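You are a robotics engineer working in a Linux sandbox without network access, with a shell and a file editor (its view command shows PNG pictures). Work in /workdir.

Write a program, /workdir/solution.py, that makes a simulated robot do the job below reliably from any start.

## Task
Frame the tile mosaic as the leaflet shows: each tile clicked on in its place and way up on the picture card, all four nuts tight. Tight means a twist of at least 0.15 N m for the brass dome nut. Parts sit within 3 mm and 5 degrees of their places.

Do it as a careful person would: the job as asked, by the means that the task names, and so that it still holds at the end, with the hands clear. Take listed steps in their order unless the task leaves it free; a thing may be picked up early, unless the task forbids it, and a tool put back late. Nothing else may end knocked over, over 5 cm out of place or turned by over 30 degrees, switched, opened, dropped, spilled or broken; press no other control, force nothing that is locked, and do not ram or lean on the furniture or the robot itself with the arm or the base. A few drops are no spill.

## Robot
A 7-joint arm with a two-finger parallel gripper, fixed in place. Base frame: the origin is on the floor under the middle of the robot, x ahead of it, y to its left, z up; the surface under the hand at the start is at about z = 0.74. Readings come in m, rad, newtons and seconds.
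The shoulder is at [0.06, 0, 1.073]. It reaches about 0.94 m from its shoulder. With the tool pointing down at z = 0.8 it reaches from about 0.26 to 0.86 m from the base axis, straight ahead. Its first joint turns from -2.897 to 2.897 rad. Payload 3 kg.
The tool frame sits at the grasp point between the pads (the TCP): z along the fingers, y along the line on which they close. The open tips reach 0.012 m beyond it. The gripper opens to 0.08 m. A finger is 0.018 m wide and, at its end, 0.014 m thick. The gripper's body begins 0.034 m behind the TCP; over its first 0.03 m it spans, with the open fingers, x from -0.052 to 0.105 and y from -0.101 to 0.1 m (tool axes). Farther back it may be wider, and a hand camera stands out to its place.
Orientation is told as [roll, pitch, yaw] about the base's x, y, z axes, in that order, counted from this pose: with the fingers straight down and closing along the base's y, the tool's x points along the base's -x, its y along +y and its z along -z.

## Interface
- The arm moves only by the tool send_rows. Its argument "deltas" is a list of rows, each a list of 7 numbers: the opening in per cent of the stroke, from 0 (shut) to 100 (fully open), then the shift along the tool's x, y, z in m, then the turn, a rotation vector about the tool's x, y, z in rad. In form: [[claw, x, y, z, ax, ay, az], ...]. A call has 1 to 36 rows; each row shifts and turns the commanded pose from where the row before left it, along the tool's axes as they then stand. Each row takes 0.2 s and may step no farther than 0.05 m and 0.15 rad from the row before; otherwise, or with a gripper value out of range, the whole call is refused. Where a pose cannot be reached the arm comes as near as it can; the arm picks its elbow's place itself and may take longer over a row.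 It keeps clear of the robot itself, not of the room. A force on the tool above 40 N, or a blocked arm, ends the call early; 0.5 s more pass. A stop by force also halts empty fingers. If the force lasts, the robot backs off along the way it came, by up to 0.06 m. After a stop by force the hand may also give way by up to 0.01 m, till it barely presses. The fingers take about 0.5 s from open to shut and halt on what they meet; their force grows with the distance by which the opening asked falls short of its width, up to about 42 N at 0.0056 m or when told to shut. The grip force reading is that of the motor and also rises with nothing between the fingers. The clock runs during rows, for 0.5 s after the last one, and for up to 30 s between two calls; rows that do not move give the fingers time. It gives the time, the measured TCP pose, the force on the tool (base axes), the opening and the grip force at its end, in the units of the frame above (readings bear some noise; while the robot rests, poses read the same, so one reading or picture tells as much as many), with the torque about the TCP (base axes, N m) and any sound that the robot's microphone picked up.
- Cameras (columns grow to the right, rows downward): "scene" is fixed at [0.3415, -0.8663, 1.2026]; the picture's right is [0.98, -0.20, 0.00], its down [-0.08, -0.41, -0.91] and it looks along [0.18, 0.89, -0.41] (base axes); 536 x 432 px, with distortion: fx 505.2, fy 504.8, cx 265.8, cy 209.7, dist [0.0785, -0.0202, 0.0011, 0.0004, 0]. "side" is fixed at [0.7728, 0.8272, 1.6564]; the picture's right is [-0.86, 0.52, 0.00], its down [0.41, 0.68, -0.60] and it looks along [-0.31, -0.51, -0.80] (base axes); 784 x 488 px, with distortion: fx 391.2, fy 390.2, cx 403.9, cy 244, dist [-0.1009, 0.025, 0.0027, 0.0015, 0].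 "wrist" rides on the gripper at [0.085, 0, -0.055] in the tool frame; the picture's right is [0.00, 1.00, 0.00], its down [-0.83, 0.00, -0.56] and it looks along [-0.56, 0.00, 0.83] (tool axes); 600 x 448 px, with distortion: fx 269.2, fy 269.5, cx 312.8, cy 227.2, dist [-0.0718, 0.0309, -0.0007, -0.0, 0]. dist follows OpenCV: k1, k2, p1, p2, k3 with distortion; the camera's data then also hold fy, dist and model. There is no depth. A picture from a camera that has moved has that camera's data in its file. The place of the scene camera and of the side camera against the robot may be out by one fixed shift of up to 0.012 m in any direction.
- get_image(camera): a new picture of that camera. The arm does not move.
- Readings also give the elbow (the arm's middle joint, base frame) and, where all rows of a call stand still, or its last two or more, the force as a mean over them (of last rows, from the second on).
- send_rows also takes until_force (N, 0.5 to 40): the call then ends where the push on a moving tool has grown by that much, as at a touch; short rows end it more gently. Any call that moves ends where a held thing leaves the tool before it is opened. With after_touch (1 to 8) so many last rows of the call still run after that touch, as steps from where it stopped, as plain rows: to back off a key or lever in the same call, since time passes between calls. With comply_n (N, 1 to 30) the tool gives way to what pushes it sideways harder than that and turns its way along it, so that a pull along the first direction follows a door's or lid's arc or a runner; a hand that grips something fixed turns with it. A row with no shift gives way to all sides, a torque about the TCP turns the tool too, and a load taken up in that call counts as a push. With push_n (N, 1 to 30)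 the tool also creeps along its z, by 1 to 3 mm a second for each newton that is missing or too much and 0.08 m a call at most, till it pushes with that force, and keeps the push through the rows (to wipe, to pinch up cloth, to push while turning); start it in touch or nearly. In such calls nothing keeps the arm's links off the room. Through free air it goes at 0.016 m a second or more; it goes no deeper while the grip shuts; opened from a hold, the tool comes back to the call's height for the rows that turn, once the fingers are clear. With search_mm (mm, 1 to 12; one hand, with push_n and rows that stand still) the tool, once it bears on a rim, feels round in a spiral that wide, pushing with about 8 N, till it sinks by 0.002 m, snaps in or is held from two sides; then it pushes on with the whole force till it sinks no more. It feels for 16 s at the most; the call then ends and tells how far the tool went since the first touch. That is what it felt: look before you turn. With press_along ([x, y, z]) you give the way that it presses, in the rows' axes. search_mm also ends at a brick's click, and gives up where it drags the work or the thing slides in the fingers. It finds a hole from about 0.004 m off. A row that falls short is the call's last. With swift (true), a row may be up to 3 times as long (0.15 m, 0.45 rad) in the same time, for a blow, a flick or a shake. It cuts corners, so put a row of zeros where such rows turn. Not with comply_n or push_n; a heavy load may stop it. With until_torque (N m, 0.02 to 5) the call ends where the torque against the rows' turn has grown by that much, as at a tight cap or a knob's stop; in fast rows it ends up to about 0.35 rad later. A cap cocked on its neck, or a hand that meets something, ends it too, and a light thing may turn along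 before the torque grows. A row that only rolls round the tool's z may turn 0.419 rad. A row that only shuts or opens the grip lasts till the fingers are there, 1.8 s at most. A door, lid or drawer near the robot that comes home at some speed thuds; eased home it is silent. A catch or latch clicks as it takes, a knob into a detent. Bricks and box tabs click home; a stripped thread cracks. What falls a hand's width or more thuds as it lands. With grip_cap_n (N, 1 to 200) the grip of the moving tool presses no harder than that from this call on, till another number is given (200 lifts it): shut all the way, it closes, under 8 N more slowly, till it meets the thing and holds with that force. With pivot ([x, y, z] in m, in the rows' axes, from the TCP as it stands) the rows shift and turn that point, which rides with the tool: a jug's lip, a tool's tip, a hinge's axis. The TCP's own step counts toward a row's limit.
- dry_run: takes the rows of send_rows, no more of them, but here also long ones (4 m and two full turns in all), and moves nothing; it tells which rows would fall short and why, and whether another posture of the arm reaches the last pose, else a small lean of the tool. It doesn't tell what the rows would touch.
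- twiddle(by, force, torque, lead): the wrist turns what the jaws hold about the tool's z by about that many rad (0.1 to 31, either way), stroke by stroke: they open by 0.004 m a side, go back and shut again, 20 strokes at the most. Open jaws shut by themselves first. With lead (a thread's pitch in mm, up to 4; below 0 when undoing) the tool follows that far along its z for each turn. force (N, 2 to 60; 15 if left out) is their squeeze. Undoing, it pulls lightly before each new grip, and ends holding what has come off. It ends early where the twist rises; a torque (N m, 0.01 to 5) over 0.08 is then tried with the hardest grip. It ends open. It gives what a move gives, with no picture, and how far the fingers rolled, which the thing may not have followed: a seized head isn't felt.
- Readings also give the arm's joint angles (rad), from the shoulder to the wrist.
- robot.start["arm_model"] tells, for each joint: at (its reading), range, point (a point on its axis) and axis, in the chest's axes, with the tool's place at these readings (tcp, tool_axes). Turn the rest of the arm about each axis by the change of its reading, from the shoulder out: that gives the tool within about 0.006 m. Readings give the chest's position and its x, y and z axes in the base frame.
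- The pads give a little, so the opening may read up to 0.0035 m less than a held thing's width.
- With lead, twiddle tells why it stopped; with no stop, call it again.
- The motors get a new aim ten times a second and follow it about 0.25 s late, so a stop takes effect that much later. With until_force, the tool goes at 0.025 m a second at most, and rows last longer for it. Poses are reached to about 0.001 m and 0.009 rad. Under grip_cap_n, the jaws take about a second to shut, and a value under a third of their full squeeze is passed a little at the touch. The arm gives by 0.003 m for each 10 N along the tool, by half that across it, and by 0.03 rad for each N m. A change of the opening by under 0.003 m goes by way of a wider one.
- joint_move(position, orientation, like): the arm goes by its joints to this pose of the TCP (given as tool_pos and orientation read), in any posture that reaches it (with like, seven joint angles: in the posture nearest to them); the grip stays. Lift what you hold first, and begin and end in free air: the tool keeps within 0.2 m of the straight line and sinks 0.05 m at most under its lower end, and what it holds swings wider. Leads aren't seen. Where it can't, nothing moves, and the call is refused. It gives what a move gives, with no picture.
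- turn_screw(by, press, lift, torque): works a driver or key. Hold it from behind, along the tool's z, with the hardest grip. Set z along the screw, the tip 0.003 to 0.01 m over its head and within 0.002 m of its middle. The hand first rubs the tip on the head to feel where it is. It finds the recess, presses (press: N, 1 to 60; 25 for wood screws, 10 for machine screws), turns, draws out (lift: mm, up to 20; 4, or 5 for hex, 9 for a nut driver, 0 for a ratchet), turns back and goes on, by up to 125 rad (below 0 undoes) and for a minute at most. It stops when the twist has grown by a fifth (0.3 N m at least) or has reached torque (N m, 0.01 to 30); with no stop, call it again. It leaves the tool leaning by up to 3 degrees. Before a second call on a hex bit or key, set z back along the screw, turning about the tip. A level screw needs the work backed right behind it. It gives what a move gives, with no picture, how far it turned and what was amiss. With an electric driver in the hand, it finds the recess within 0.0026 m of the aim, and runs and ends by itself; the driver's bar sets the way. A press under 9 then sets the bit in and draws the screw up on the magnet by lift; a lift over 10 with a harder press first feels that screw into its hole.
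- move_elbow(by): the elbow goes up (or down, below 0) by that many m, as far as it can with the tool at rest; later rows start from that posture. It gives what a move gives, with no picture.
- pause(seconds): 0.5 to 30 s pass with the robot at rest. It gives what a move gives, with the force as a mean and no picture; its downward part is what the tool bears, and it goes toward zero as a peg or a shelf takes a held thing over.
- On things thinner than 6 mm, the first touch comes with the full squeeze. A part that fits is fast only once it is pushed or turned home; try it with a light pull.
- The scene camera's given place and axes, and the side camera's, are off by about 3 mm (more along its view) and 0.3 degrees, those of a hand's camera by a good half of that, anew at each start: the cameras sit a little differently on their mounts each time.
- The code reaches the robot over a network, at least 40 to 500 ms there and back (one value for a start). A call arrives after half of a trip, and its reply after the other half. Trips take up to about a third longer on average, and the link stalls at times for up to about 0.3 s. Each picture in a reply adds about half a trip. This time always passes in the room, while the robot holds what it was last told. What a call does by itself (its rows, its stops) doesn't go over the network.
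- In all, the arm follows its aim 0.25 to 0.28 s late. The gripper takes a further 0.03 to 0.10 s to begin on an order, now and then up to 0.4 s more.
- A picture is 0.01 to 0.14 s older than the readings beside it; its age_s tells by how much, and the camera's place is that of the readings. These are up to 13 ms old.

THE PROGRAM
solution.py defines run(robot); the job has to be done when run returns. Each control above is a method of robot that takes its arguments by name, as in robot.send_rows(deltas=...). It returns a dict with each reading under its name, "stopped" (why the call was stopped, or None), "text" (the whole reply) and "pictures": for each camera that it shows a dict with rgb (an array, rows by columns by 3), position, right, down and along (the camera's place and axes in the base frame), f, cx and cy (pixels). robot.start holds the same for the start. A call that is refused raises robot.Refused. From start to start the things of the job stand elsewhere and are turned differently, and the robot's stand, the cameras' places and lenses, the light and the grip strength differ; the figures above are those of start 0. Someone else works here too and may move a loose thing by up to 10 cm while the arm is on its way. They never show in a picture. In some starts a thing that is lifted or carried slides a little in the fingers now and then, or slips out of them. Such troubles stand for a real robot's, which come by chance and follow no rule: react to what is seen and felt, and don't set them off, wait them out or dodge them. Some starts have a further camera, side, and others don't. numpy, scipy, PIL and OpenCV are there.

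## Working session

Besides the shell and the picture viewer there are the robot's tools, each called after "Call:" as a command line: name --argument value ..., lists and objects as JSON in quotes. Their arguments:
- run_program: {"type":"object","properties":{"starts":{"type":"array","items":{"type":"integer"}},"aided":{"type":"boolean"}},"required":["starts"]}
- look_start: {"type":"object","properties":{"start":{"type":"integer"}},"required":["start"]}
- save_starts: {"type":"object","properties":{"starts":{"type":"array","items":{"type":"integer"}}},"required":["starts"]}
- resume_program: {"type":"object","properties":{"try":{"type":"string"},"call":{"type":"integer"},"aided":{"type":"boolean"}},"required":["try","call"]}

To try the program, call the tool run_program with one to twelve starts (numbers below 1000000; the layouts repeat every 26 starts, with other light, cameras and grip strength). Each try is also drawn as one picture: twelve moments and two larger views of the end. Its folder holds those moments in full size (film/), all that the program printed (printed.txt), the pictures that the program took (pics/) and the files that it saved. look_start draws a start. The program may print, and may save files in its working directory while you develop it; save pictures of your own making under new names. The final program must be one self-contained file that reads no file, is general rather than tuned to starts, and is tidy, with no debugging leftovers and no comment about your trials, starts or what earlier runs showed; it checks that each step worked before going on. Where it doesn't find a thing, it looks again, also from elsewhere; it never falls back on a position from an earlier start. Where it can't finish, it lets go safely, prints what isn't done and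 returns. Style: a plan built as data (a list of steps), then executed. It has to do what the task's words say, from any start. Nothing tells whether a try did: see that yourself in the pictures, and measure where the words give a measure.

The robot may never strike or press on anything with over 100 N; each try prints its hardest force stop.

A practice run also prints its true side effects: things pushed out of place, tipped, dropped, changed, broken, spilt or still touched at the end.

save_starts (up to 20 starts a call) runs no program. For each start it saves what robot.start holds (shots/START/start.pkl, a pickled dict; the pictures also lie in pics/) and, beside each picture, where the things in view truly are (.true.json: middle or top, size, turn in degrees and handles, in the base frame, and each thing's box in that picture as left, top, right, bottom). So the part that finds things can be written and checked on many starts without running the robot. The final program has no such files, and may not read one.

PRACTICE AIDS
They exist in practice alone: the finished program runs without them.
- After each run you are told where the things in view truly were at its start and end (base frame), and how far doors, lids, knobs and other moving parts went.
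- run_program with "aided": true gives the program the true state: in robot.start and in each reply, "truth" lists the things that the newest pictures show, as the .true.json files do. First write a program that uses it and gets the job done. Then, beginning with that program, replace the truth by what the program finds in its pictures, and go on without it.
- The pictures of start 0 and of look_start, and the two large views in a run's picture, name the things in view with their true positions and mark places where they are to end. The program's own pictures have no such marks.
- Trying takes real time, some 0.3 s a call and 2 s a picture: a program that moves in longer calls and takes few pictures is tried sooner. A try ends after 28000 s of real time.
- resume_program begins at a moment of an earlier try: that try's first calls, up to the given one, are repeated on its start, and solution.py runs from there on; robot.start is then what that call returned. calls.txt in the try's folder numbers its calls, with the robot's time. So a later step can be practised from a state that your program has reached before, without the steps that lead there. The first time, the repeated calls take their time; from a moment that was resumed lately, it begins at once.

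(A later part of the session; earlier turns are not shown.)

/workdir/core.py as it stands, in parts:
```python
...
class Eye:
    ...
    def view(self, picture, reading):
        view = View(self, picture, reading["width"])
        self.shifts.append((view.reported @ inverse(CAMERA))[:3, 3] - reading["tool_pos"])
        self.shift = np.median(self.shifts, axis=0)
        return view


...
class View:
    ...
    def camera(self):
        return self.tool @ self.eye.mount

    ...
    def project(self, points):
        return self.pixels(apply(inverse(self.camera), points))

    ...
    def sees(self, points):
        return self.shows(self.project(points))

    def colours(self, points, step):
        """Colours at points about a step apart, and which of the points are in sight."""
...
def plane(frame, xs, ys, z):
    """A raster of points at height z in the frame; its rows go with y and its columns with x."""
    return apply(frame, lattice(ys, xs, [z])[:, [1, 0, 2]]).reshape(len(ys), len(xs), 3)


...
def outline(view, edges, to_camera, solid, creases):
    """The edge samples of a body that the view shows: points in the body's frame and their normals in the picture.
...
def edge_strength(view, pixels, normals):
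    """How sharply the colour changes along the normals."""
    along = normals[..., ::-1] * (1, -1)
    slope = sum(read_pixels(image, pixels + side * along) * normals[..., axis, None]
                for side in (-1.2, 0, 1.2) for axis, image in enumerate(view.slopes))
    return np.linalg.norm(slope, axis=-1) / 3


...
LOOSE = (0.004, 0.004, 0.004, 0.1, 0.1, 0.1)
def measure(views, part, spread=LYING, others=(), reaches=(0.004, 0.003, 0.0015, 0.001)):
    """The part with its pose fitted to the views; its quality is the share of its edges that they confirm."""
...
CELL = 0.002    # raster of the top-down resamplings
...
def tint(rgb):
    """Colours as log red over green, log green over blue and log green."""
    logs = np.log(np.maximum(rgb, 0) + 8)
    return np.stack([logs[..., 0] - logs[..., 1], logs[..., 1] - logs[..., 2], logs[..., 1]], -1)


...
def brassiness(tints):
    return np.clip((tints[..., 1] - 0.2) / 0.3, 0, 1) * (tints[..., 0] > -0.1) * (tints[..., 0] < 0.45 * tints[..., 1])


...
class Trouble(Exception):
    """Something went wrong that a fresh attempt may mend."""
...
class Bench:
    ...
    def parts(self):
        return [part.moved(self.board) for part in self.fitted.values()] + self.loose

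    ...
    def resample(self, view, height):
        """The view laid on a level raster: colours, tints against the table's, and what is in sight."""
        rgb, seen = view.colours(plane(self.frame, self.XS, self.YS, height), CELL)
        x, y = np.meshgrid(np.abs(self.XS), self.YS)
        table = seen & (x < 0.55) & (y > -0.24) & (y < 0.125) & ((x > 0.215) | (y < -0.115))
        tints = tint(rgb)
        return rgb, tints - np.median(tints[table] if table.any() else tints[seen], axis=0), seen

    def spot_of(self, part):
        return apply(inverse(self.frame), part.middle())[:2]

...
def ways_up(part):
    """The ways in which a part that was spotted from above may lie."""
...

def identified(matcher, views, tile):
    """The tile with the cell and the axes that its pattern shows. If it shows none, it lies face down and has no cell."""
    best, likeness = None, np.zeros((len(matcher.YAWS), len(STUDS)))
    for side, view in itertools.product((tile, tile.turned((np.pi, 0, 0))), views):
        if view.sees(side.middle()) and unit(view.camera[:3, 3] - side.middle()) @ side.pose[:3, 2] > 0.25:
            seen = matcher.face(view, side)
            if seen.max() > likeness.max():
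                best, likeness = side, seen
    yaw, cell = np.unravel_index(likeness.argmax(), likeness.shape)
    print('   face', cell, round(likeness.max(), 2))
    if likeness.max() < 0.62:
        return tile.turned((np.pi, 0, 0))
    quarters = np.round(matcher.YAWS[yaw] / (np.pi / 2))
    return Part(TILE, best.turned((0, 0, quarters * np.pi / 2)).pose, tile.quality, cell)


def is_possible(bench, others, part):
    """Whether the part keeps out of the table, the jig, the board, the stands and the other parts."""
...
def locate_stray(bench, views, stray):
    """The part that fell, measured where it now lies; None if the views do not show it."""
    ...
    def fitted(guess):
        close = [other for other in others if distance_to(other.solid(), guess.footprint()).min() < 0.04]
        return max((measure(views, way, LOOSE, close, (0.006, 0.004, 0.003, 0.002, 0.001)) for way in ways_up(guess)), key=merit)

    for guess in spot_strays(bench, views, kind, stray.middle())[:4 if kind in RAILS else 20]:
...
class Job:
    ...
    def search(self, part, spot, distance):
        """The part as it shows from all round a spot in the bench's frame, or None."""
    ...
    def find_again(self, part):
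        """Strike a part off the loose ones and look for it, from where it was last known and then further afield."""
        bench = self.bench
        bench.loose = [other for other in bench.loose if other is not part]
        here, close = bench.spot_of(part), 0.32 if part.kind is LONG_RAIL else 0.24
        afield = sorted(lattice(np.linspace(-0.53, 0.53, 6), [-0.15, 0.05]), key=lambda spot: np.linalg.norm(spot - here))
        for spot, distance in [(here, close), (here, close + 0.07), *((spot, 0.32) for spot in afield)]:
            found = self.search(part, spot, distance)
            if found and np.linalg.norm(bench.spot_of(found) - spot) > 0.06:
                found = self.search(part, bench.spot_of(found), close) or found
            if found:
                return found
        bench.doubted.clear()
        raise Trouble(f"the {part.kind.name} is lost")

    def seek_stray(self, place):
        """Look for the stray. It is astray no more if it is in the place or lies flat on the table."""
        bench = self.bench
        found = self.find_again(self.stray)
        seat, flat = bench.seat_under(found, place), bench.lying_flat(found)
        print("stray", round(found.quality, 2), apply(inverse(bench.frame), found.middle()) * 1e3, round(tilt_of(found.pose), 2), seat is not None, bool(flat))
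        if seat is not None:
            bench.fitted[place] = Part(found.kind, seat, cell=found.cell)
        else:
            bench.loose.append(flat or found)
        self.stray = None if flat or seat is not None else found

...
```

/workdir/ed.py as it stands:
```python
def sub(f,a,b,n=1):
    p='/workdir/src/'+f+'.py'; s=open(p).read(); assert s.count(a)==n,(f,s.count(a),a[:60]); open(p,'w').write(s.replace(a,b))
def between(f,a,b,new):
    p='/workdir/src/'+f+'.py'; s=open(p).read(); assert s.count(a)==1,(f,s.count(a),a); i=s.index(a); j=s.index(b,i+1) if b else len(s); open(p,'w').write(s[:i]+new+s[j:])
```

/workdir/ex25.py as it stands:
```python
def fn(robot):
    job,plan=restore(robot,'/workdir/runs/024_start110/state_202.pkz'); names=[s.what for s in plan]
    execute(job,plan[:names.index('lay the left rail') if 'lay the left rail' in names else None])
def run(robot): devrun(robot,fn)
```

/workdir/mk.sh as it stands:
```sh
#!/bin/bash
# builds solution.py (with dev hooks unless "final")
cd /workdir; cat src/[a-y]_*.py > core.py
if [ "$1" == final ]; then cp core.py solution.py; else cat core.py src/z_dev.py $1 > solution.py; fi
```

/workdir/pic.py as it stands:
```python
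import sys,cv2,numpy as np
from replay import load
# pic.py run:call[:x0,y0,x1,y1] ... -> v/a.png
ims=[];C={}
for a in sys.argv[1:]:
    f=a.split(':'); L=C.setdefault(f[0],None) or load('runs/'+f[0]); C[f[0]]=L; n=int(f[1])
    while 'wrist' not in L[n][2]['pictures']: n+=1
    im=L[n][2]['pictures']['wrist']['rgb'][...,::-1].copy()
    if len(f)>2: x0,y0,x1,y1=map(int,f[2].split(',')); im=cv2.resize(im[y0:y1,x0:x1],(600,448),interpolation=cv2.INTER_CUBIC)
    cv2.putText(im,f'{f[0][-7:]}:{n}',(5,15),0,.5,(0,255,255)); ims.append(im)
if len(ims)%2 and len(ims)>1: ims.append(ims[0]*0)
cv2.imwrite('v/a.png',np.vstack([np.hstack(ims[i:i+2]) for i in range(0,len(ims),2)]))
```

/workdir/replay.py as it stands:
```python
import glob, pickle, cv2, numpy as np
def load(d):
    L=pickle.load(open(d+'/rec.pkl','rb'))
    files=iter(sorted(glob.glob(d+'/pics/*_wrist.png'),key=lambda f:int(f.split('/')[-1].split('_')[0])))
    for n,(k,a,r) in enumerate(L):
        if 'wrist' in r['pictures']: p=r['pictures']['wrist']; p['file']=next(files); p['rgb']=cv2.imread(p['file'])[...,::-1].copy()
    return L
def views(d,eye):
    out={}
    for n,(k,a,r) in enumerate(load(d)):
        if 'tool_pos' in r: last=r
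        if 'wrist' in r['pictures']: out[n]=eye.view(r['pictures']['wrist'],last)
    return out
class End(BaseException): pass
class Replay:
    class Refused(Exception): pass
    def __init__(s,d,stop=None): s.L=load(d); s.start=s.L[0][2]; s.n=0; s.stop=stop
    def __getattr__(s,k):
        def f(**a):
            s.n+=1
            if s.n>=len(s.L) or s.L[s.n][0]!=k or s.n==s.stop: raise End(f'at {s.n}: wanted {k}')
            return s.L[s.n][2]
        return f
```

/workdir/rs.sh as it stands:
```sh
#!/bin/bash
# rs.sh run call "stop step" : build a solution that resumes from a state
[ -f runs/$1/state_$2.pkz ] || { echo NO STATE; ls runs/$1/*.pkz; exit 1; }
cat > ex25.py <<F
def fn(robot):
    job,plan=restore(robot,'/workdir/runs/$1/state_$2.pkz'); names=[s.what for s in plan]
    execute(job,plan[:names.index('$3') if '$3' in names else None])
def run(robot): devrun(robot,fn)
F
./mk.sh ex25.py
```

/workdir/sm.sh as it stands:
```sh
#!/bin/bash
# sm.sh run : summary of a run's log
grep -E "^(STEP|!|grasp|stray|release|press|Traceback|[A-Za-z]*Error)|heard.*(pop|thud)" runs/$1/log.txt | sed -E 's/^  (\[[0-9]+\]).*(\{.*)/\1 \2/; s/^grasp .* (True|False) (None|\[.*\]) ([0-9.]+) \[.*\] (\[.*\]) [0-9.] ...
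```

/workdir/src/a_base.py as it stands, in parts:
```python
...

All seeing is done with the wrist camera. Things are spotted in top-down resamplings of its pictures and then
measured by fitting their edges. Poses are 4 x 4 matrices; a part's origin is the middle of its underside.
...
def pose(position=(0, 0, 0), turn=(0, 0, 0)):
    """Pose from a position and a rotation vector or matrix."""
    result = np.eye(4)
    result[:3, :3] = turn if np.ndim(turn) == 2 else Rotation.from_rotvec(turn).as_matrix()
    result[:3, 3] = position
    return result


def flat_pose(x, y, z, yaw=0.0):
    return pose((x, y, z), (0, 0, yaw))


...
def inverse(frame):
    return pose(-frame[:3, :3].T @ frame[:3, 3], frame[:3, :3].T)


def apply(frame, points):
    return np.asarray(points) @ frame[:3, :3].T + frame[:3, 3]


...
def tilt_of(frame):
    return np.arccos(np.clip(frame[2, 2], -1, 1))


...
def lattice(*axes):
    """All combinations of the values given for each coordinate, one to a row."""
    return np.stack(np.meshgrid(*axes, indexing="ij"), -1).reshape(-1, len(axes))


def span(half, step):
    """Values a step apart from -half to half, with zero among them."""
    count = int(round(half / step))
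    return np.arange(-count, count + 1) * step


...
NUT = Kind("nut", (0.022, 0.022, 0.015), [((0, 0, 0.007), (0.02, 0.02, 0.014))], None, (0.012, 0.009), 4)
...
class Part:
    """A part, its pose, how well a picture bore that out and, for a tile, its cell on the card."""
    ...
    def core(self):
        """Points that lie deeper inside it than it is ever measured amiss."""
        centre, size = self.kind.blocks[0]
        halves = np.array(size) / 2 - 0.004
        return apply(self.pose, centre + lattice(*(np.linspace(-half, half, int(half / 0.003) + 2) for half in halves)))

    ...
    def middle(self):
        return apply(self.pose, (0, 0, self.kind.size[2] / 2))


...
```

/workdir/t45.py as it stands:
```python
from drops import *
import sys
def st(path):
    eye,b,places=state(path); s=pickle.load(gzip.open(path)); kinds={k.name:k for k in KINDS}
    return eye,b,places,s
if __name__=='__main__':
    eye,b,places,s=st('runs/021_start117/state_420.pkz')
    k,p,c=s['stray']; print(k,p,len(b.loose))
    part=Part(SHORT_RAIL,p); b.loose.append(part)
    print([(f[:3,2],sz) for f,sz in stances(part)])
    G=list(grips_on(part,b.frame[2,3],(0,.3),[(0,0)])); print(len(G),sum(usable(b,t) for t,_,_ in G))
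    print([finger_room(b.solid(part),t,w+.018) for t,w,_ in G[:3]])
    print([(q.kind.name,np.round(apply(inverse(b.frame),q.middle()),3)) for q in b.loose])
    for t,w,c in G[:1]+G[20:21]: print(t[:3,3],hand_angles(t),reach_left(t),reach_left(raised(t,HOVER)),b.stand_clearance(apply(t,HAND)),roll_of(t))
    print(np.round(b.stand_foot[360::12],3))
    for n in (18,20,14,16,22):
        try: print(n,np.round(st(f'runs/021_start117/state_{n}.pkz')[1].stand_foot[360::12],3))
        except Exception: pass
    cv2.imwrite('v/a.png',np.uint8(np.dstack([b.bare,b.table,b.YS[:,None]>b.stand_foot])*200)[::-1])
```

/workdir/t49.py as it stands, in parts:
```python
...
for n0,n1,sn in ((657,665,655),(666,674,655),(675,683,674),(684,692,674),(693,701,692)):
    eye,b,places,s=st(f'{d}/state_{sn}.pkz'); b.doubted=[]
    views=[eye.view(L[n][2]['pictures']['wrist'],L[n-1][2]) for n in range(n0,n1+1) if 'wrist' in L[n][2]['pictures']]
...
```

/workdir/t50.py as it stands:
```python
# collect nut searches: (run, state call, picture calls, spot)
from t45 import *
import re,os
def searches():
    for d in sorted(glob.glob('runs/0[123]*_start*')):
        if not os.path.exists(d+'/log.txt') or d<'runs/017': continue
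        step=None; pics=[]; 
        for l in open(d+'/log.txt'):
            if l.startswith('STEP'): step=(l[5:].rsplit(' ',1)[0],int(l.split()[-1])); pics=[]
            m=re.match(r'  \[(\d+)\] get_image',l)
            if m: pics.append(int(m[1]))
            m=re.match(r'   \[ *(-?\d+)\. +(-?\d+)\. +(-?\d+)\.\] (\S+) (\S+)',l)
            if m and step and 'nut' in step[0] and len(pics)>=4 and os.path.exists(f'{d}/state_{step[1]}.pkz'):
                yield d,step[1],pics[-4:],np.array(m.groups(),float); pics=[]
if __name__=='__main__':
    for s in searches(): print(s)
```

```bash
cd /workdir && cat > t51.py <<'EOF'
from t50 import *
import io,contextlib,multiprocessing as mp
cv2.setNumThreads(1)
S=[s for s in searches() if abs(s[3][0])<200 and abs(s[3][1])<125 or s[3][4]<.93]
def feats(views,p,b):
    out=[]
    for v in views:
        _,t,seen=b.resample(v,0); rgb,_=v.colours(plane(b.frame,b.XS,b.YS,0),CELL); ref=(tint(rgb)-t)[0,0]
        if not v.sees(p.middle()): continue
        cam=v.camera[:3,:3]; d=lattice(span(.018,.001),span(.018,.001),[0]); r=np.linalg.norm(d,axis=1); pts=p.middle()+d@cam.T
        c,seen=v.colours(pts,.001); br=brassiness(tint(c)-ref)
        solid=[(inverse(p.pose)@f,h) for o in b.parts() for f,h in o.solid()]
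        P,N=outline(v,None,inverse(v.camera)@p.pose,solid,False)
        es=np.median(edge_strength(v,v.project(apply(p.pose,P)),N)) if len(P) else 0
        out.append((br[r<.007].mean(),br[r>.0135].mean(),es,len(P)))
    return np.array(out)
def f(i):
    d,sn,pics,x=S[i]; L=load(d); eye,b,places,s=st(f'{d}/state_{sn}.pkz'); b.doubted=[]
    b.loose=[p for p in b.loose if np.linalg.norm(b.spot_of(p)-x[:2]/1e3)>.03]
    views=[eye.view(L[n][2]['pictures']['wrist'],L[n-1][2]) for n in pics]
    with contextlib.redirect_stdout(io.StringIO()): p=locate_stray(b,views,Part(NUT,b.frame@pose((*(x[:2]/1e3),0))))
    if p is None: return f'{d[-7:]} {pics[0]} None'
    F=feats(views,p,b); pickle.dump((p.pose,p.quality),open(f'v/n_{d[-7:]}_{pics[0]}.pkl','wb'))
    return f'{d[-7:]} {pics[0]} {np.round(apply(inverse(b.frame),p.middle())*1e3)} q {p.quality:.2f} in {np.round(F[:,0],2)} ring {np.round(F[:,1],2)} es {np.round(F[:,2])}'
for r in mp.Pool(2).imap(f,range(len(S))): print(r)
EOF
python3 t51.py
```

```text
tart105 956 [ 163. -112.   11.] q 0.95 in [1.   0.99 0.65 0.78] ring [0.   0.   0.   0.12] es [21. 19. 24. 28.]
tart105 965 [ 163. -112.   11.] q 0.97 in [0.99 0.98 0.64 0.78] ring [0.   0.   0.   0.12] es [20. 21. 22. 25.]
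tart105 974 [ 163. -112.   11.] q 0.96 in [0.99 0.98 0.66 0.79] ring [0.   0.   0.   0.12] es [21. 20. 22. 26.]
tart105 983 [ 163. -112.   11.] q 0.97 in [0.99 0.98 0.68 0.8 ] ring [0.   0.   0.   0.12] es [19. 19. 21. 29.]
tart105 992 [ 163. -112.   11.] q 0.96 in [1.   0.99 0.65 0.8 ] ring [0.   0.   0.   0.12] es [20. 20. 21. 26.]
tart134 407 [-189. -121.    7.] q 0.93 in [1.   1.   0.97 0.99] ring [0. 0. 0. 0.] es [16. 14. 13. 13.]
tart134 483 [-187.  -84.   41.] q 0.93 in [0.98 0.98 0.99 0.99] ring [0. 0. 0. 0.] es [12. 12. 18. 17.]
tart134 553 [-185.  -79.   42.] q 0.82 in [1. 1. 1. 1.] ring [0. 0. 0. 0.] es [11. 10. 13. 16.]
tart134 839 [ 217. -136.    7.] q 0.90 in [0.98 1.   1.   0.36] ring [0. 0. 0. 0.] es [14. 17. 16. 13.]
tart134 850 [ 217. -135.    7.] q 0.92 in [1.   1.   1.   0.96] ring [0. 0. 0. 0.] es [14. 20. 19. 15.]
tart137 838 [-115.   51.   38.] q 0.89 in [0.94 0.96 0.95 0.86] ring [0.05 0.03 0.03 0.01] es [35. 31. 26. 22.]
tart139 659 [34. 49. 38.] q 0.71 in [0.83 1.   0.66] ring [0.33 0.36 0.14] es [ 9. 12.  6.]
tart139 668 [-31.  42.  20.] q 0.61 in [0.06 0.32 0.53 0.31] ring [0.51 0.48 0.43 0.39] es [1. 7. 8. 5.]
tart139 677 [-9. 42. 45.] q 0.63 in [1. 1. 1. 1.] ring [0.59 0.46 0.41 0.56] es [7. 7. 8. 6.]
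tart139 686 [12. 48. 44.] q 0.69 in [1.   1.   1.   0.95] ring [0.28 0.41 0.5  0.43] es [12. 19.  6.  9.]
tart139 695 [12. 48. 39.] q 0.72 in [1.   1.   1.   0.93] ring [0.31 0.43 0.5  0.43] es [ 8. 12. 10. 33.]
tart139 704 [12. 48. 40.] q 0.71 in [1.   1.   1.   0.96] ring [0.31 0.43 0.5  0.45] es [10. 10.  9. 36.]
tart139 713 [-7. 51. 55.] q 0.59 in [1.   1.   1.   0.87] ring [0.54 0.44 0.33 0.71] es [8. 9. 6. 6.]
tart139 722 [10. 51. 46.] q 0.69 in [1.   1.   1.   0.93] ring [0.31 0.42 0.55 0.47] es [13.  6.  5.  6.]
tart148 497 [-189. -105.   11.] q 0.90 in [1.   1.   0.94 0.72] ring [0. 0. 0. 0.] es [21. 17. 18. 21.]
tart148 512 [-188. -112.   12.] q 0.98 in [0.96 1.   0.99 0.96] ring [0. 0. 0. 0.] es [12. 12. 18. 14.]
tart150 694 [178. -59.  41.] q 0.85 in [0.92 0.94 0.94 0.88] ring [0. 0. 0. 0.] es [13. 20. 24. 19.]
tart150 948 [224. -89.   7.] q 0.91 in [0.98 1.   1.   0.84] ring [0. 0. 0. 0.] es [22. 21. 20. 20.]
```

```bash
cd /workdir && cat > e2.py <<'EOF'
from ed import *
sub('e_stray','''def identified(''','''def brass_contrast(bench, views, nut):
    """By how much the nut's middle is more like brass than what lies round it; on the yellow tile that is little."""
    x, y, z = apply(inverse(bench.frame), nut.middle())
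    radii = np.hypot(bench.XS - x, bench.YS[:, None] - y)
    layers = [brassiness(bench.resample(view, z)[1]) for view in views if view.sees(nut.middle())]
    return np.mean([brass[radii < 0.007].mean() - brass[np.abs(radii - 0.018) < 0.003].mean() for brass in layers] or 0)


def identified(''')
sub('e_stray','''        return max((measure(views, way, LOOSE, close, (0.006, 0.004, 0.003, 0.002, 0.001)) for way in ways_up(guess)), key=merit)
''','''        part = max((measure(views, way, LOOSE, close, (0.006, 0.004, 0.003, 0.002, 0.001)) for way in ways_up(guess)), key=merit)
        if kind is NUT and part.quality > 0.55:
            part.quality -= 0.3 * (1 - brass_contrast(bench, views, part))
        return part
''')
sub('g_job','''        """Strike a part off the loose ones and look for it, from where it was last known and then further afield."""''',
'''        """Strike a part off the loose ones and look for it, where it was last known and further afield, till it shows plainly."""''')
between('g_job','''        for spot, distance in [(here, close)''','''    def seek_stray''','''        sightings = []
        for spot, distance in [(here, close), (here, close + 0.07), *((spot, 0.32) for spot in afield)]:
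            found = self.search(part, spot, distance)
            if found and np.linalg.norm(bench.spot_of(found) - spot) > 0.06:
                found = self.search(part, bench.spot_of(found), close) or found
            if found:
                sightings.append(found)
                if found.quality > 0.73:
                    break
        if not sightings:
            bench.doubted.clear()
            raise Trouble(f"the {part.kind.name} is lost")
        return max(sightings, key=lambda found: found.quality)

''')
EOF
python3 e2.py && ./mk.sh && python3 t51.py | cut -c1-50; grep -h "^stray" runs/0{20,21,35}_*/log.txt | awk '{print $2}' | sort -n | head -30 | tr '\n' ' '
```

```text
tart105 956 [ 163. -112.   11.] q 0.90 in [1.   0.
tart105 965 [ 163. -112.   11.] q 0.91 in [0.99 0.
tart105 974 [ 163. -112.   11.] q 0.91 in [0.99 0.
tart105 983 [ 163. -112.   11.] q 0.92 in [0.99 0.
tart105 992 [ 163. -112.   11.] q 0.91 in [1.   0.
tart134 407 [-189. -121.    7.] q 0.93 in [1.   1.
tart134 483 [-187.  -84.   41.] q 0.92 in [0.98 0.
tart134 553 [-185.  -79.   42.] q 0.82 in [1. 1. 1
tart134 839 [ 217. -136.    7.] q 0.84 in [0.98 1.
tart134 850 [ 217. -135.    7.] q 0.92 in [1.   1.
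tart137 838 [-115.   51.   38.] q 0.86 in [0.94 0.
tart139 659 [34. 49. 38.] q 0.57 in [0.83 1.   0.6
tart139 668 None
tart139 677 None
tart139 686 [12. 48. 44.] q 0.57 in [1.   1.   1. 
tart139 695 [12. 48. 39.] q 0.60 in [1.   1.   1. 
tart139 704 [12. 48. 40.] q 0.59 in [1.   1.   1. 
tart139 713 None
tart139 722 [10. 51. 46.] q 0.56 in [1.   1.   1. 
tart148 497 [-189. -105.   11.] q 0.87 in [1.   1.
tart148 512 [-188. -112.   12.] q 0.98 in [0.96 1.
tart150 694 [178. -59.  41.] q 0.83 in [0.92 0.94 
tart150 948 [224. -89.   7.] q 0.90 in [0.98 1.   
0.76 0.78 0.82 0.82 0.82 0.82 0.82 0.83 0.83 0.83 0.84 0.85 0.85 0.85 0.85 0.86 0.86 0.86 0.86 0.87 0.87 0.87 0.88 0.88 0.88 0.89 0.89 0.89 0.89 0.89 
```

```bash
cd /workdir && ./rs.sh 035_start139 655 "none" && tail -8 solution.py
```

```text
    if s.get('stray'): k, p, c = s['stray']; job.stray = Part(kinds[k], p, 1, c); b.loose = [q for q in b.loose if np.abs(q.pose - p).max() > 1e-9]
    return job, plan
_run = run
def run(robot): devrun(robot, _run)
def fn(robot):
    job,plan=restore(robot,'/workdir/runs/035_start139/state_655.pkz'); names=[s.what for s in plan]
    execute(job,plan[:names.index('none') if 'none' in names else None])
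def run(robot): devrun(robot,fn)
```

Call:
resume_program --try "035_start139" --call 655 --aided true

```text
start 139: the program ran to its end; ended at 2526 s after 513 calls; force stops 0; side effects: none; picture: runs/036_start139/film.png
truly, at the start (base frame, m): long frame rail middle [0.292, -0.141, 0.75], turned 41.0 degrees; short frame rail middle [0.6, -0.029, 0.75], turned -61.0 degrees; long frame rail middle [0.351, -0.201, 0.75], turned -134.0 degrees; short frame rail middle [0.111, -0.613, 0.75], turned 42.0 degrees; brass dome nut middle [0.538, 0.093, 0.747], turned -21.0 degrees; brass dome nut middle [0.864, 0.007, 0.747], turned 105.0 degrees; brass dome nut middle [0.002, -0.494, 0.747], turned 53.0 degrees; brass dome nut middle [0.084, -0.36, 0.747], turned 134.0 degrees; red poured tile middle [0.274, -0.494, 0.746], turned 111.0 degrees; orange poured tile middle [0.647, 0.109, 0.746], turned 58.0 degrees; yellow poured tile middle [0.061, -0.519, 0.746], turned 152.0 degrees; green poured tile middle [0.591, 0.157, 0.746], turned -53.0 degrees; teal poured tile middle [0.749, -0.028, 0.746], turned -105.0 degrees; purple poured tile middle [0.124, -0.464, 0.746], turned 61.0 degrees; pink poured tile middle [0.782, 0.177, 0.746], turned 72.0 degrees; white poured tile middle [0.215, -0.703, 0.746], turned -71.0 degrees
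truly, at the end (base frame, m): long frame rail middle [0.416, -0.205, 0.762], turned 45.0 degrees; short frame rail middle [0.607, -0.136, 0.762], turned -45.0 degrees; long frame rail middle [0.536, -0.326, 0.762], turned -135.0 degrees; short frame rail middle [0.345, -0.395, 0.762], turned 135.0 degrees; brass dome nut middle [0.547, -0.075, 0.779], turned -77.0 degrees; brass dome nut middle [0.667, -0.196, 0.779], turned -88.0 degrees; brass dome nut middle [0.406, -0.455, 0.779], turned 93.0 degrees; brass dome nut middle [0.286, -0.335, 0.779], turned -150.0 degrees; red poured tile middle [0.593, -0.196, 0.764], turned -135.0 degrees; orange poured tile middle [0.547, -0.242, 0.764], turned -135.0 degrees; yellow poured tile middle [0.5, -0.289, 0.764], turned -135.0 degrees; green poured tile middle [0.453, -0.335, 0.764], turned -136.0 degrees; teal poured tile middle [0.406, -0.382, 0.764], turned -135.0 degrees; purple poured tile middle [0.547, -0.149, 0.764], turned -135.0 degrees; pink poured tile middle [0.5, -0.195, 0.764], turned -135.0 degrees; white poured tile middle [0.453, -0.242, 0.764], turned -135.0 degrees
! put on the top right nut: the jaws shut to 0.015 m, not on the nut
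! put on the top right nut: the jaws shut to 0.015 m, not on the nut
! tighten the bottom right nut: the jaws do not find the nut on its bolt
! The mosaic is framed.
```

```bash
cd /workdir && ./sm.sh 036_start139 150 | head -70; grep -n -B14 "do not find the nut" runs/036_start139/log.txt | cut -c1-210
```

```text
STEP put on the top right nut 0
stray 0.8 [ 494.1247 -148.7284 8.7887] 0.13 False True
! put on the top right nut: the jaws shut to 0.015 m, not on the nut
STEP put on the top right nut 97
! put on the top right nut: the jaws shut to 0.015 m, not on the nut
STEP tighten the bottom right nut 217
! tighten the bottom right nut: the jaws do not find the nut on its bolt
STEP put on the bottom right nut 223
stray 0.93 [ 120.7489 -187.6752 10.6162] 1.57 False False
 g False None 0.11 [1.5157 0. 0.1068]
stray 0.93 [ 262.3336 -159.5932 7.7716] 0.03 False True
STEP put on the top left nut 334
 g False None 0.3 [-0.6079 -0.15 0. ]
stray 0.95 [-400.8675 20.1982 7.709 ] 0.02 False True
STEP look the mosaic over 509
! The mosaic is framed.
302-  [215] get_image
303-  TILT brass dome nut [0.288, -0.344, 0.783] -15.0 90
304-confirm the bottom right nut 0.27 [-0.1788  0.5678  0.0149] [ 0.4391  0.041  -0.0283]
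305-  [216] send n=27 claw=33.4 sum=[ -0.2 -11.4 -40.2] | t 2008.6 [0.2994, -0.3544, 0.9003] [0.002, 0.203, -0.974] F [0.16, -0.09, 0.04] M [0.02, 0.0, 0.02] w 0.0332  
306-  [217] get_image
307-  TILT brass dome nut [0.288, -0.344, 0.783] -15.0 90
308-confirm the bottom right nut 0.56 [-0.4384 -0.6611 -0.0864] [-0.0798  0.2048 -0.0315]
309-STEP tighten the bottom right nut 217
310-  [218] send n=5 claw=30.0 sum=[13.   0.7 71.2] | t 2010.4 [0.2882, -0.3357, 0.8318] [-0.002, -0.004, -0.973] F [-0.01, -0.28, -0.14] M [-0.03, 0.02, -0.03] w 0.0301  
311-  [219] send n=4 claw=30.0 sum=[ 2.  -0.4 21. ] | t 2011.8 [0.2874, -0.3341, 0.8102] [-0.002, 0.0, -0.972] F [-0.07, -0.26, -0.1] M [0.03, 0.0, 0.0] w 0.0301  
312-  [220] send until_force=6 n=8 claw=30.0 sum=[ 0.   0.  23.4] | t 2014.0 [0.2861, -0.3336, 0.7884] [-0.002, 0.0, -0.972] F [-0.2, 0.1, 0.3] M [-0.02, 0.02, -0.02] w 0.0301  
313-  [221] send n=9 claw=30.0 sum=[ 0.   0.  -0.5] | t 2016.4 [0.2866, -0.3335, 0.7887] [0.002, 0.0, 2.365] F [1.0, 0.1, -0.8] M [0.0, 0.01, -0.01] w 0.0301  
314-  [222] send n=3 claw=30.0 sum=[0.7 0.5 1.9] | t 2017.6 [0.2858, -0.3342, 0.7867] [0.002, 0.0, 2.349] F [0.2, -0.16, 0.17] M [-0.01, 0.03, -0.02] w 0.0301  
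315-  [223] send grip_cap_n=24 n=1 claw=0.0 sum=[0. 0. 0.] | t 2019.2 [0.2857, -0.3342, 0.7867] [0.002, 0.0, 2.344] F [0.02, -0.02, -0.08] M [0.03, -0.01, -0.03] w 0.0051  
316:! tighten the bottom right nut: the jaws do not find the nut on its bolt
```

```bash
cd /workdir && sed -n 276,303p runs/036_start139/log.txt | cut -c1-200; grep -n -E "^   \[|^stray|^close|^grasp" runs/036_start139/log.txt | head -14 | cut -c1-120; python3 pic.py 036_start139:215 036_start139:217 036_start139:90:200,100,400,250 036_start139:92:200,130,440,310
```

```text
  [200] send until_force=6 n=8 claw=40.0 sum=[-0.  -0.2 22.9] | t 1976.2 [0.0144, -0.5056, 0.7545] [0.007, 0.0, 1.143] F [0.9, -0.4, -0.6] M [0.02, 0.02, 0.0] w 0.0394  
  [201] send grip_cap_n=24 n=1 claw=0.0 sum=[0. 0. 0.] | t 1977.4 [0.0144, -0.5056, 0.7546] [0.007, 0.0, 1.143] F [-0.12, 0.15, -0.25] M [0.02, -0.02, -0.03] w 0.0235  
  [202] send n=6 claw=0.0 sum=[ -0.    0.4 -62. ] | t 1979.2 [0.0152, -0.5055, 0.8161] [0.007, 0.0, 1.143] F [-0.2, -0.3, -0.6] M [-0.02, 0.02, -0.03] w 0.0235  
  [203] send n=12 claw=0.0 sum=[-203.9 -238.9   -1.3] | t 1982.2 [0.2861, -0.3343, 0.816] [-0.002, 0.006, 1.831] F [0.41, 0.65, -0.46] M [0.0, 0.02, -0.03] w 0.0235  
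  [204] get_image
  TILT brass dome nut [0.287, -0.335, 0.812] -13.0 91
held nut [-3.3369  0.2506 -1.8433] [0. 0. 0.] 0.29 0.52
board 0.78 [-0.3554 -1.3565 -0.    ] 4.173609140829687
  [205] send n=3 claw=0.0 sum=[ 4.8 -0.8 19.3] | t 1983.6 [0.2886, -0.3396, 0.7965] [0.0, -0.003, 1.839] F [0.21, -0.4, -0.56] M [0.01, 0.01, -0.01] w 0.0235  
  [206] send n=3 claw=0.0 sum=[-0.8  0.2 -0.3] | t 1984.8 [0.2887, -0.3396, 0.7965] [0.0, -0.003, 1.839] F [-0.01, -0.27, -0.66] M [0.01, 0.0, -0.02] w 0.0235  
  [207] send n=3 claw=0.0 sum=[-0.9  0.3 -0.3] | t 1986.0 [0.2872, -0.3388, 0.7974] [0.0, -0.004, 1.838] F [0.1, -0.13, -0.74] M [-0.01, 0.0, -0.02] w 0.0235  
  [208] send n=3 claw=0.0 sum=[ 0.3 -1.   0.6] | t 1987.2 [0.2883, -0.3386, 0.7973] [-0.002, 0.005, 1.838] F [-0.07, 0.19, -0.56] M [0.0, 0.01, 0.01] w 0.0235  
  [209] send until_force=6 n=8 claw=0.0 sum=[-0.   0.   9.5] | t 1988.8 [0.2882, -0.3387, 0.7941] [-0.002, 0.005, 1.838] F [0.2, -1.3, 0.0] M [0.03, -0.04, 0.0] w 0.0235 stopped in row 5: the force on
left align [-0.0173  0.1289  3.3451]
  [210] send until_force=6 n=6 claw=0.0 sum=[-0.   0.   6.3] | t 1990.2 [0.2882, -0.3387, 0.794] [-0.002, 0.005, 1.838] F [0.2, -0.8, 0.5] M [0.01, 0.01, 0.0] w 0.0235 stopped in row 4: the force on t
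left lower [-0.0173  0.1289  3.2451]
  [211] get_image
  TILT brass dome nut [0.289, -0.339, 0.791] -15.0 90
held nut [ 0.7535 -0.095  -0.6869] [0. 0. 0.] 0.65 0.65
board 0.57 [-0.4041 -1.6702 -0.    ] 6.521975557415593
left look [ 0.2858 -0.3858  3.932 ]
  [212] send push_n=6 search_mm=4 n=3 claw=0.0 sum=[0. 0. 0.] | t 1997.9 [0.2871, -0.3433, 0.7869] [0.007, 0.013, 1.839] F [1.44, -0.99, 4.79] M [-0.06, -0.03, 0.0] w 0.0234 stopped in row 3: it sank 
left feel [-0.8142 -4.9858 -3.168 ]
release 0.0 0.0058
  [213] send n=1 claw=33.4 sum=[0. 0. 0.] | t 1999.4 [0.2871, -0.3433, 0.7869] [0.007, 0.014, 1.84] F [0.01, -0.22, 0.49] M [0.02, -0.01, -0.01] w 0.0332  
  [214] send n=12 claw=33.4 sum=[  1.    0.5 -75. ] | t 2002.3 [0.2871, -0.3428, 0.8615] [0.007, 0.014, 1.84] F [0.03, -0.08, 0.07] M [0.0, 0.02, -0.05] w 0.0332  
  [215] get_image
  TILT brass dome nut [0.288, -0.344, 0.783] -15.0 90
134:   [ 494. -149.   10.] 0.13 0.8
135:stray 0.8 [ 494.1247 -148.7284    8.7887] 0.13 False True
136:grasp the top right nut True None 0.05 [ 0.023  -0.5096  0.7548] [-0.3073  0.      0.    ] 0.039999999999999994
140:close 0.6 [ 2.1245 -1.2509  0.    ]
157:grasp the top right nut True None 0.02 [ 0.0151 -0.5093  0.7548] [-0.959  0.     0.   ] 0.039999999999999994
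161:close 0.6 [ 4.1427 -1.4412  0.    ]
179:grasp the top right nut True None 0.02 [-0.0007 -0.4864  0.7548] [-0.9586  0.      0.    ] 0.039999999999999994
183:close 1.0 [ 0.5225 -0.6581  0.    ]
270:grasp the bottom right nut True None 0.0 [ 0.0177 -0.5084  0.7548] [1.136 0.    0.   ] 0.039999999999999994
274:close 0.62 [-1.6365  3.0753  0.    ]
333:   [ 121. -188.   11.] 1.57 0.97
346:   [ 121. -188.   11.] 1.57 0.93
347:stray 0.93 [ 120.7489 -187.6752   10.6162] 1.57 False False
348:grasp the bottom right nut False None 0.11 [ 0.2605 -0.2179  0.7614] [1.5157 0.     0.1068] 0.039999999999999994
```

View /workdir/v/a.png

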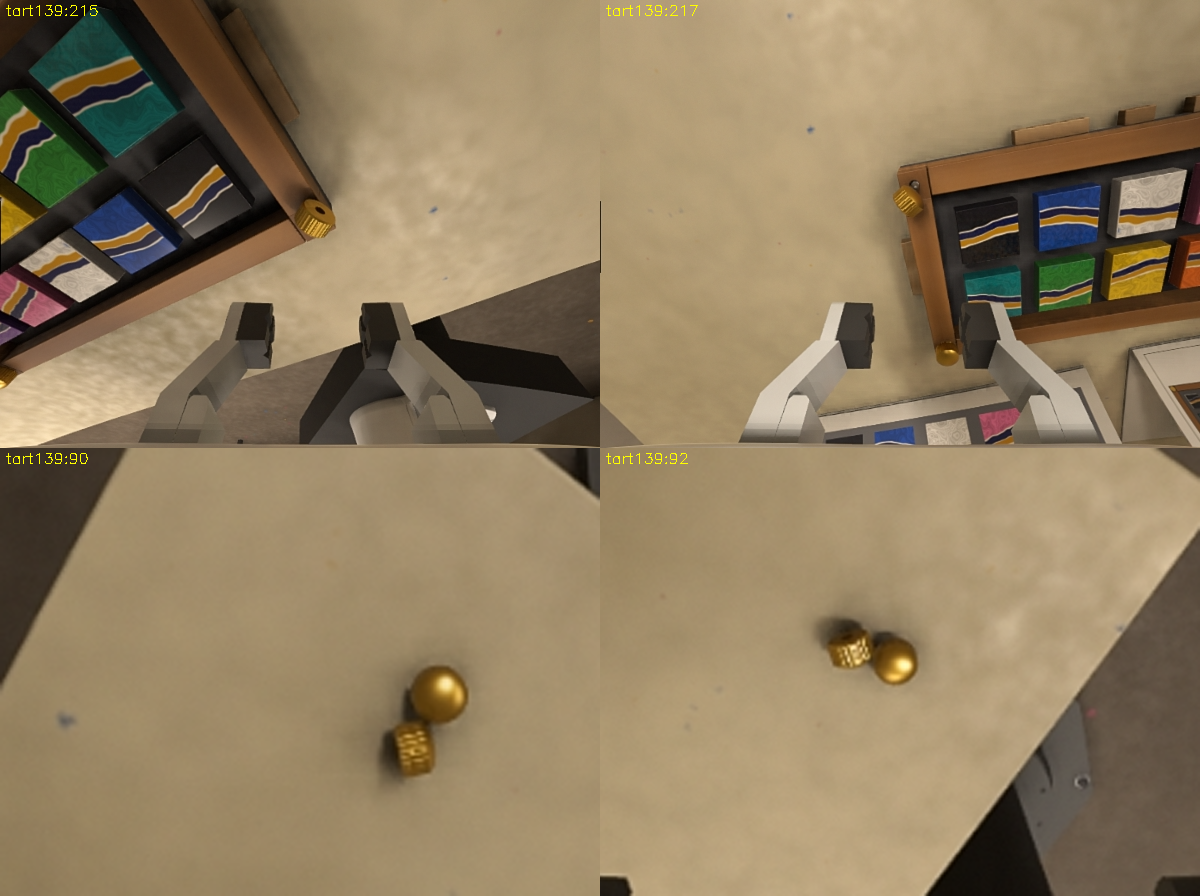

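```bash
cd /workdir && cat runs/0{2,3}*_start*/log.txt | awk '/^STEP/{s=$0} /^close/ && s~/nut/{print $2}' | sort -n | tr '\n' ' '; echo; echo HELD; cat runs/0{2,3}*_start*/log.txt | awk '/^held nut/{print $NF}' | sort -n | head -40 | tr '\n' ' '; echo; echo CONF;  cat runs/0{2,3}*_start*/log.txt | grep "^confirm.*nut" | awk '{print $6}' | sort -n | head -70| tr '\n' ' '; echo; echo WIDTH; cat runs/0{2,3}*_start*/log.txt | awk '/^STEP/{s=$0} /grip_cap_n=24/ && s~/put on.*nut/{for(i=1;i<NF;i++) if($i=="w") print $(i+1)}' | sort -n | uniq -c | awk '{printf "%s:%s ",$2,$1}'
sed -i 's/halves = np.array(size) \/ 2 - 0.004/halves = np.array(size) \/ 2 - 0.005/' src/a_base.py; ./mk.sh; cat > t52.py <<'EOF'
from t45 import *
d='runs/036_start139'; L=load(d)
eye,b,places,s=st('runs/035_start139/state_655.pkz'); b.doubted=[]
pics=[n for n in range(60,97) if 'wrist' in L[n][2]['pictures']]; print(pics)
views=[eye.view(L[n][2]['pictures']['wrist'],L[n-1][2]) for n in pics[-5:-1]]
p=locate_stray(b,views,Part(NUT,b.frame@pose((.53,-.15,0)))); print(p.middle(),p.quality)
g=Part(NUT,flat_pose(.022,-.507,.743))
for w in ways_up(g):
    m=measure(views,w,LOOSE,b.loose,(0.006, 0.004, 0.003, 0.002, 0.001)); print(np.round(m.middle(),4),round(tilt_of(m.pose),2),round(m.quality,2),round(brass_contrast(b,views,m),2),is_possible(b,b.parts(),m))
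print([q.middle() for q in b.loose])
EOF
python3 t52.py
```

```text
0.0 0.52 0.6 0.6 0.62 0.67 0.77 0.85 0.88 0.89 0.9 0.92 0.92 0.92 0.94 0.94 0.94 0.94 0.94 0.94 0.94 0.96 0.96 0.96 0.96 0.96 0.96 0.96 0.96 0.96 0.96 0.96 0.96 0.96 0.96 0.96 0.96 0.96 0.96 0.96 0.96 0.96 0.98 0.98 0.98 0.98 0.98 0.98 0.98 0.98 0.98 0.98 0.98 0.98 0.98 0.98 0.98 0.98 1.0 1.0 1.0 1.0 1.0 1.0 1.0 1.0 1.0 1.0 1.0 1.0 1.0 1.0 1.0 1.0 1.0 1.0 1.0 1.0 1.0 1.0 1.0 1.0 1.0 1.0 1.0 1.0 1.0 1.0 1.0 1.0 1.0 1.0 1.0 1.0 1.0 1.0 1.0 1.0 1.0 1.0 1.0 1.0 1.0 1.0 1.0 
HELD
0.48 0.52 0.65 0.75 0.77 0.79 0.79 0.79 0.8 0.8 0.81 0.82 0.82 0.83 0.83 0.83 0.83 0.83 0.85 0.85 0.85 0.86 0.86 0.87 0.88 0.89 0.89 0.89 0.89 0.89 0.89 0.91 0.91 0.91 0.91 0.91 0.91 0.92 0.93 0.93 
CONF
0.0 0.0 0.0 0.0 0.0 0.0 0.0 0.0 0.0 0.0 0.0 0.12 0.25 0.27 0.29 0.29 0.31 0.33 0.35 0.44 0.47 0.56 0.65 0.69 0.69 0.71 0.71 0.73 0.73 0.75 0.75 0.75 0.76 0.77 0.77 0.77 0.77 0.77 0.79 0.79 0.79 0.79 0.79 0.79 0.81 0.81 0.81 0.81 0.83 0.83 0.83 0.83 0.83 0.83 0.83 0.83 0.83 0.85 0.85 0.85 0.85 0.85 0.85 0.87 0.88 0.88 0.88 0.88 0.88 0.88 
WIDTH
0.0146:1 0.015:1 0.0201:1 0.0205:1 0.0206:6 0.0207:8 0.0208:8 0.0209:7 0.021:16 0.0211:13 0.0212:10 0.0213:11 0.0214:11 0.0215:4 0.0216:2 0.0217:1 0.0229:1 0.0235:1 [60, 62, 64, 67, 69, 71, 73, 76, 78, 80, 82, 86, 88, 90, 92, 94]
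   [ 494. -149.   11.] 0.16 0.82
[ 0.02300956 -0.50960692  0.7488515 ] 0.8171499023834864
[ 0.023  -0.5098  0.7491] 0.14 0.8 0.75 True
[ 0.0216 -0.5094  0.7501] 1.63 0.83 0.74 True
[ 0.0235 -0.5112  0.7506] 1.48 0.82 0.73 True
[ 0.025  -0.5089  0.7457] 1.8 0.78 0.77 True
[ 0.0236 -0.5093  0.7456] 1.68 0.74 0.76 False
[ 0.0221 -0.5064  0.7501] 1.54 0.9 0.72 True
[ 0.0209 -0.5082  0.7497] 1.66 0.76 0.73 True
[ 0.0218 -0.5105  0.7493] 1.4 0.73 0.71 True
[ 0.021  -0.506   0.7494] 1.67 0.56 0.69 True
[array([0.8643588 , 0.00686028, 0.7472983 ]), array([ 0.00290476, -0.49396706,  0.7472983 ])]
```

```bash
cd /workdir && for f in runs/0{2,3}*_start*/log.txt; do awk -v f=$f '/^STEP/{s=$0} /^stray/{st=$0} /^close/ && s~/nut/ && $2<0.9 {print f, s, "|", st, "|", $0; c=5} c>0 && /^!/{print "     ",$0} /^  \[/{c--}' $f; done | cut -c1-200;  for f in runs/0{2,3}*_start*/log.txt; do awk -v f=$f '/^STEP/{s=$0} /^confirm.*nut/ && $6>0.4 && $6<0.76 {print f, s, "|", $0}' $f; done | cut -c1-170
```

```text
runs/021_start114/log.txt STEP put on the bottom right nut 597 | stray 4 [144.3995 -68.1248  35.3982] 0.11 False False | close 0.89 [-0.8443 -0.1921  0.    ]
runs/021_start120/log.txt STEP put on the bottom right nut 550 | stray 4 [ 248.7258 -103.1221    7.6514] 0.01 False True | close 0.0 [0. 0. 0.]
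      ! put on the bottom right nut: the nut does not lie as it did
runs/035_start134/log.txt STEP put on the bottom left nut 480 | stray 0.93 [-187.4238  -83.5777   41.25  ] 2.41 False False | close 0.88 [-0.3747  0.6216  0.    ]
runs/035_start134/log.txt STEP put on the bottom left nut 550 | stray 0.82 [-184.9881  -78.8354   42.0076] 0.29 False False | close 0.85 [-1.0234 -0.86    0.    ]
runs/035_start148/log.txt STEP put on the bottom left nut 485 | stray 0.94 [260.2242  -1.3189  10.1256] 0.01 False True | close 0.52 [-2.3243  0.261   0.    ]
runs/035_start148/log.txt STEP put on the top right nut 643 | stray 0.98 [220.3905  91.7404   8.2913] 0.08 False True | close 0.67 [ 2.3984 -0.8233  0.    ]
runs/035_start150/log.txt STEP put on the top right nut 691 | stray 0.85 [178.4681 -58.6714  40.5467] 0.1 False False | close 0.77 [ 4.7489 -1.2729  0.    ]
runs/036_start139/log.txt STEP put on the top right nut 0 | stray 0.8 [ 494.1247 -148.7284    8.7887] 0.13 False True | close 0.6 [ 2.1245 -1.2509  0.    ]
      ! put on the top right nut: the jaws shut to 0.015 m, not on the nut
runs/036_start139/log.txt STEP put on the top right nut 97 | stray 0.8 [ 494.1247 -148.7284    8.7887] 0.13 False True | close 0.6 [ 4.1427 -1.4412  0.    ]
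      ! put on the top right nut: the jaws shut to 0.015 m, not on the nut
runs/036_start139/log.txt STEP put on the bottom right nut 196 | stray 0.8 [ 494.1247 -148.7284    8.7887] 0.13 False True | close 0.62 [-1.6365  3.0753  0.    ]
runs/021_start112/log.txt STEP put on the top right nut 509 | confirm the top right nut 0.73 [ 0.6063  0.6651 -0.4756] [ 0.134  -0.2981 -0.0238]
runs/021_start112/log.txt STEP tighten the bottom right nut 659 | confirm the bottom right nut 0.75 [ 0.0443 -0.0832 -0.1043] [-0.3478 -0.2168 -0.064 ]
runs/021_start114/log.txt STEP look the mosaic over 793 | confirm the bottom right nut 0.69 [ 0.1385 -0.0186  0.0939] [ 0.2931  0.0498 -0.0138]
runs/021_start120/log.txt STEP put on the top right nut 473 | confirm the top right nut 0.65 [ 0.6088  0.6291 -0.6162] [ 0.6426  0.3263 -0.0149]
runs/021_start120/log.txt STEP tighten the top left nut 678 | confirm the top left nut 0.69 [ 0.4706 -0.3887  0.3214] [ 0.0737  0.6689 -0.0031]
runs/035_start134/log.txt STEP put on the bottom left nut 480 | confirm the bottom left nut 0.44 [ 0.0661 -1.0032 -0.2773] [-0.9262  1.025   0.0245]
runs/035_start134/log.txt STEP put on the top left nut 970 | confirm the top left nut 0.71 [-0.1575  0.0234  0.0477] [-0.405   1.0088 -0.016 ]
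runs/035_start134/log.txt STEP look the mosaic over 1059 | confirm the top left nut 0.75 [-0.1429 -0.3446 -0.3757] [-0.5766 -0.4255 -0.0137]
runs/035_start137/log.txt STEP put on the top right nut 639 | confirm the top right nut 0.75 [ 0.1647 -0.6044  0.4034] [-0.3105  0.3076  0.105 ]
runs/035_start148/log.txt STEP look the mosaic over 1034 | confirm the top right nut 0.47 [-0.6904  0.8459 -0.1463] [ 0.0958  0.0921 -0.0045]
runs/035_start150/log.txt STEP tighten the top left nut 1086 | confirm the top left nut 0.71 [ 0.3969 -0.6688  0.1852] [-0.1122  1.0093 -0.003 ]
runs/036_start139/log.txt STEP put on the bottom right nut 196 | confirm the bottom right nut 0.56 [-0.4384 -0.6611 -0.0864] [-0.0798  0.2048 -0.0315]
runs/036_start139/log.txt STEP look the mosaic over 509 | confirm the bottom right nut 0.73 [ 0.2973 -0.5261  0.1064] [-0.9911 -0.3854  0.0439]
```

```bash
cd /workdir && grep -n -B2 -A6 -E "^close 0.(52|67)" runs/035_start148/log.txt | cut -c1-170; a=$(grep -B3 -E "^close 0.(52|67)" runs/035_start148/log.txt | grep get_image | tr -d '[]a-z_ ' | tr '\n' ' '); set -- $a; python3 pic.py 035_start148:$1:210,130,410,280 035_start148:$2:210,130,410,280
```

```text
713-  [486] send n=14 claw=80.0 sum=[ -41.3 -399.1   27.6] | t 1236.1 [0.5469, 0.2481, 0.8279] [0.002, -0.004, -2.623] F [-0.06, 0.41, 0.01] M [0.0, -0.01, 0.02] w 0.0799
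714-  [487] get_image
715:close 0.52 [-2.3243  0.261   0.    ]
716-  [488] send n=5 claw=40.0 sum=[-0.7 -3.3 49.5] | t 1238.5 [0.5442, 0.2532, 0.7794] [-0.003, 0.005, -2.615] F [0.39, 0.07, -0.19] M [-0.01, 0.01, 0.04] w 0.0402  
717-  [489] send n=3 claw=40.0 sum=[-1.   2.5  1. ] | t 1240.0 [0.5452, 0.2498, 0.7794] [0.0, 0.002, -2.621] F [-0.12, -0.35, -0.12] M [-0.03, -0.02, -0.01] w 0.0402  
718-  [490] send until_force=6 n=9 claw=40.0 sum=[-0. -0. 25.] | t 1242.7 [0.5451, 0.2507, 0.7541] [0.0, 0.0, -2.621] F [-0.5, -0.3, -0.4] M [-0.02, 0.0, 0.0] w 0.0402  
719-  [491] send grip_cap_n=24 n=1 claw=0.0 sum=[0. 0. 0.] | t 1244.6 [0.5451, 0.2506, 0.7539] [0.0, 0.002, -2.621] F [0.0, -0.12, 0.22] M [0.01, -0.02, -0.04] w 0.021  
720-  [492] send n=6 claw=0.0 sum=[  0.1  -0.  -62. ] | t 1246.7 [0.5444, 0.2483, 0.8156] [0.0, 0.0, -2.621] F [-1.3, -1.0, 0.3] M [0.02, 0.0, -0.02] w 0.021  
721-! INJECT ('nut', 14) 492
--
939-  [655] send n=8 claw=80.0 sum=[26.  23.5 94.3] | t 1675.8 [0.7671, -0.172, 0.8283] [0.005, -0.002, 2.306] F [0.17, 0.2, 0.19] M [0.01, 0.01, -0.04] w 0.0802  
940-  [656] get_image
941:close 0.67 [ 2.3984 -0.8233  0.    ]
942-  [657] send n=5 claw=40.0 sum=[ 0.8 -0.4 49.9] | t 1678.3 [0.7665, -0.1727, 0.781] [-0.003, 0.0, 2.297] F [0.1, -0.1, -0.47] M [0.01, -0.02, 0.03] w 0.0457  
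943-  [658] send n=3 claw=40.0 sum=[ 0.6 -1.1  2.6] | t 1679.8 [0.7673, -0.1728, 0.7775] [-0.004, -0.002, 2.306] F [0.06, 0.27, -0.02] M [0.01, 0.0, 0.0] w 0.0397  
944-  [659] send until_force=6 n=8 claw=40.0 sum=[ 0.   0.1 23.1] | t 1682.7 [0.7667, -0.1725, 0.755] [-0.004, -0.002, 2.306] F [-0.8, 0.2, 0.0] M [0.03, 0.0, 0.0] w 0.03
945-  [660] send grip_cap_n=24 n=1 claw=0.0 sum=[0. 0. 0.] | t 1684.6 [0.7669, -0.1721, 0.7551] [-0.004, -0.002, 2.306] F [0.24, -0.09, 0.25] M [0.0, 0.04, 0.03] w 0.021 
946-  [661] send n=6 claw=0.0 sum=[ -0.1  -0.2 -62. ] | t 1686.6 [0.7675, -0.1698, 0.815] [-0.002, -0.002, 2.306] F [0.0, 0.3, -0.9] M [0.01, 0.01, -0.02] w 0.021  
947-  [662] send n=4 claw=0.0 sum=[-31.7 -17.2  -2. ] | t 1688.3 [0.7583, -0.1366, 0.8187] [0.005, 0.0, 2.263] F [-0.45, 0.3, -0.41] M [-0.02, 0.0, -0.04] w 0.021  
```

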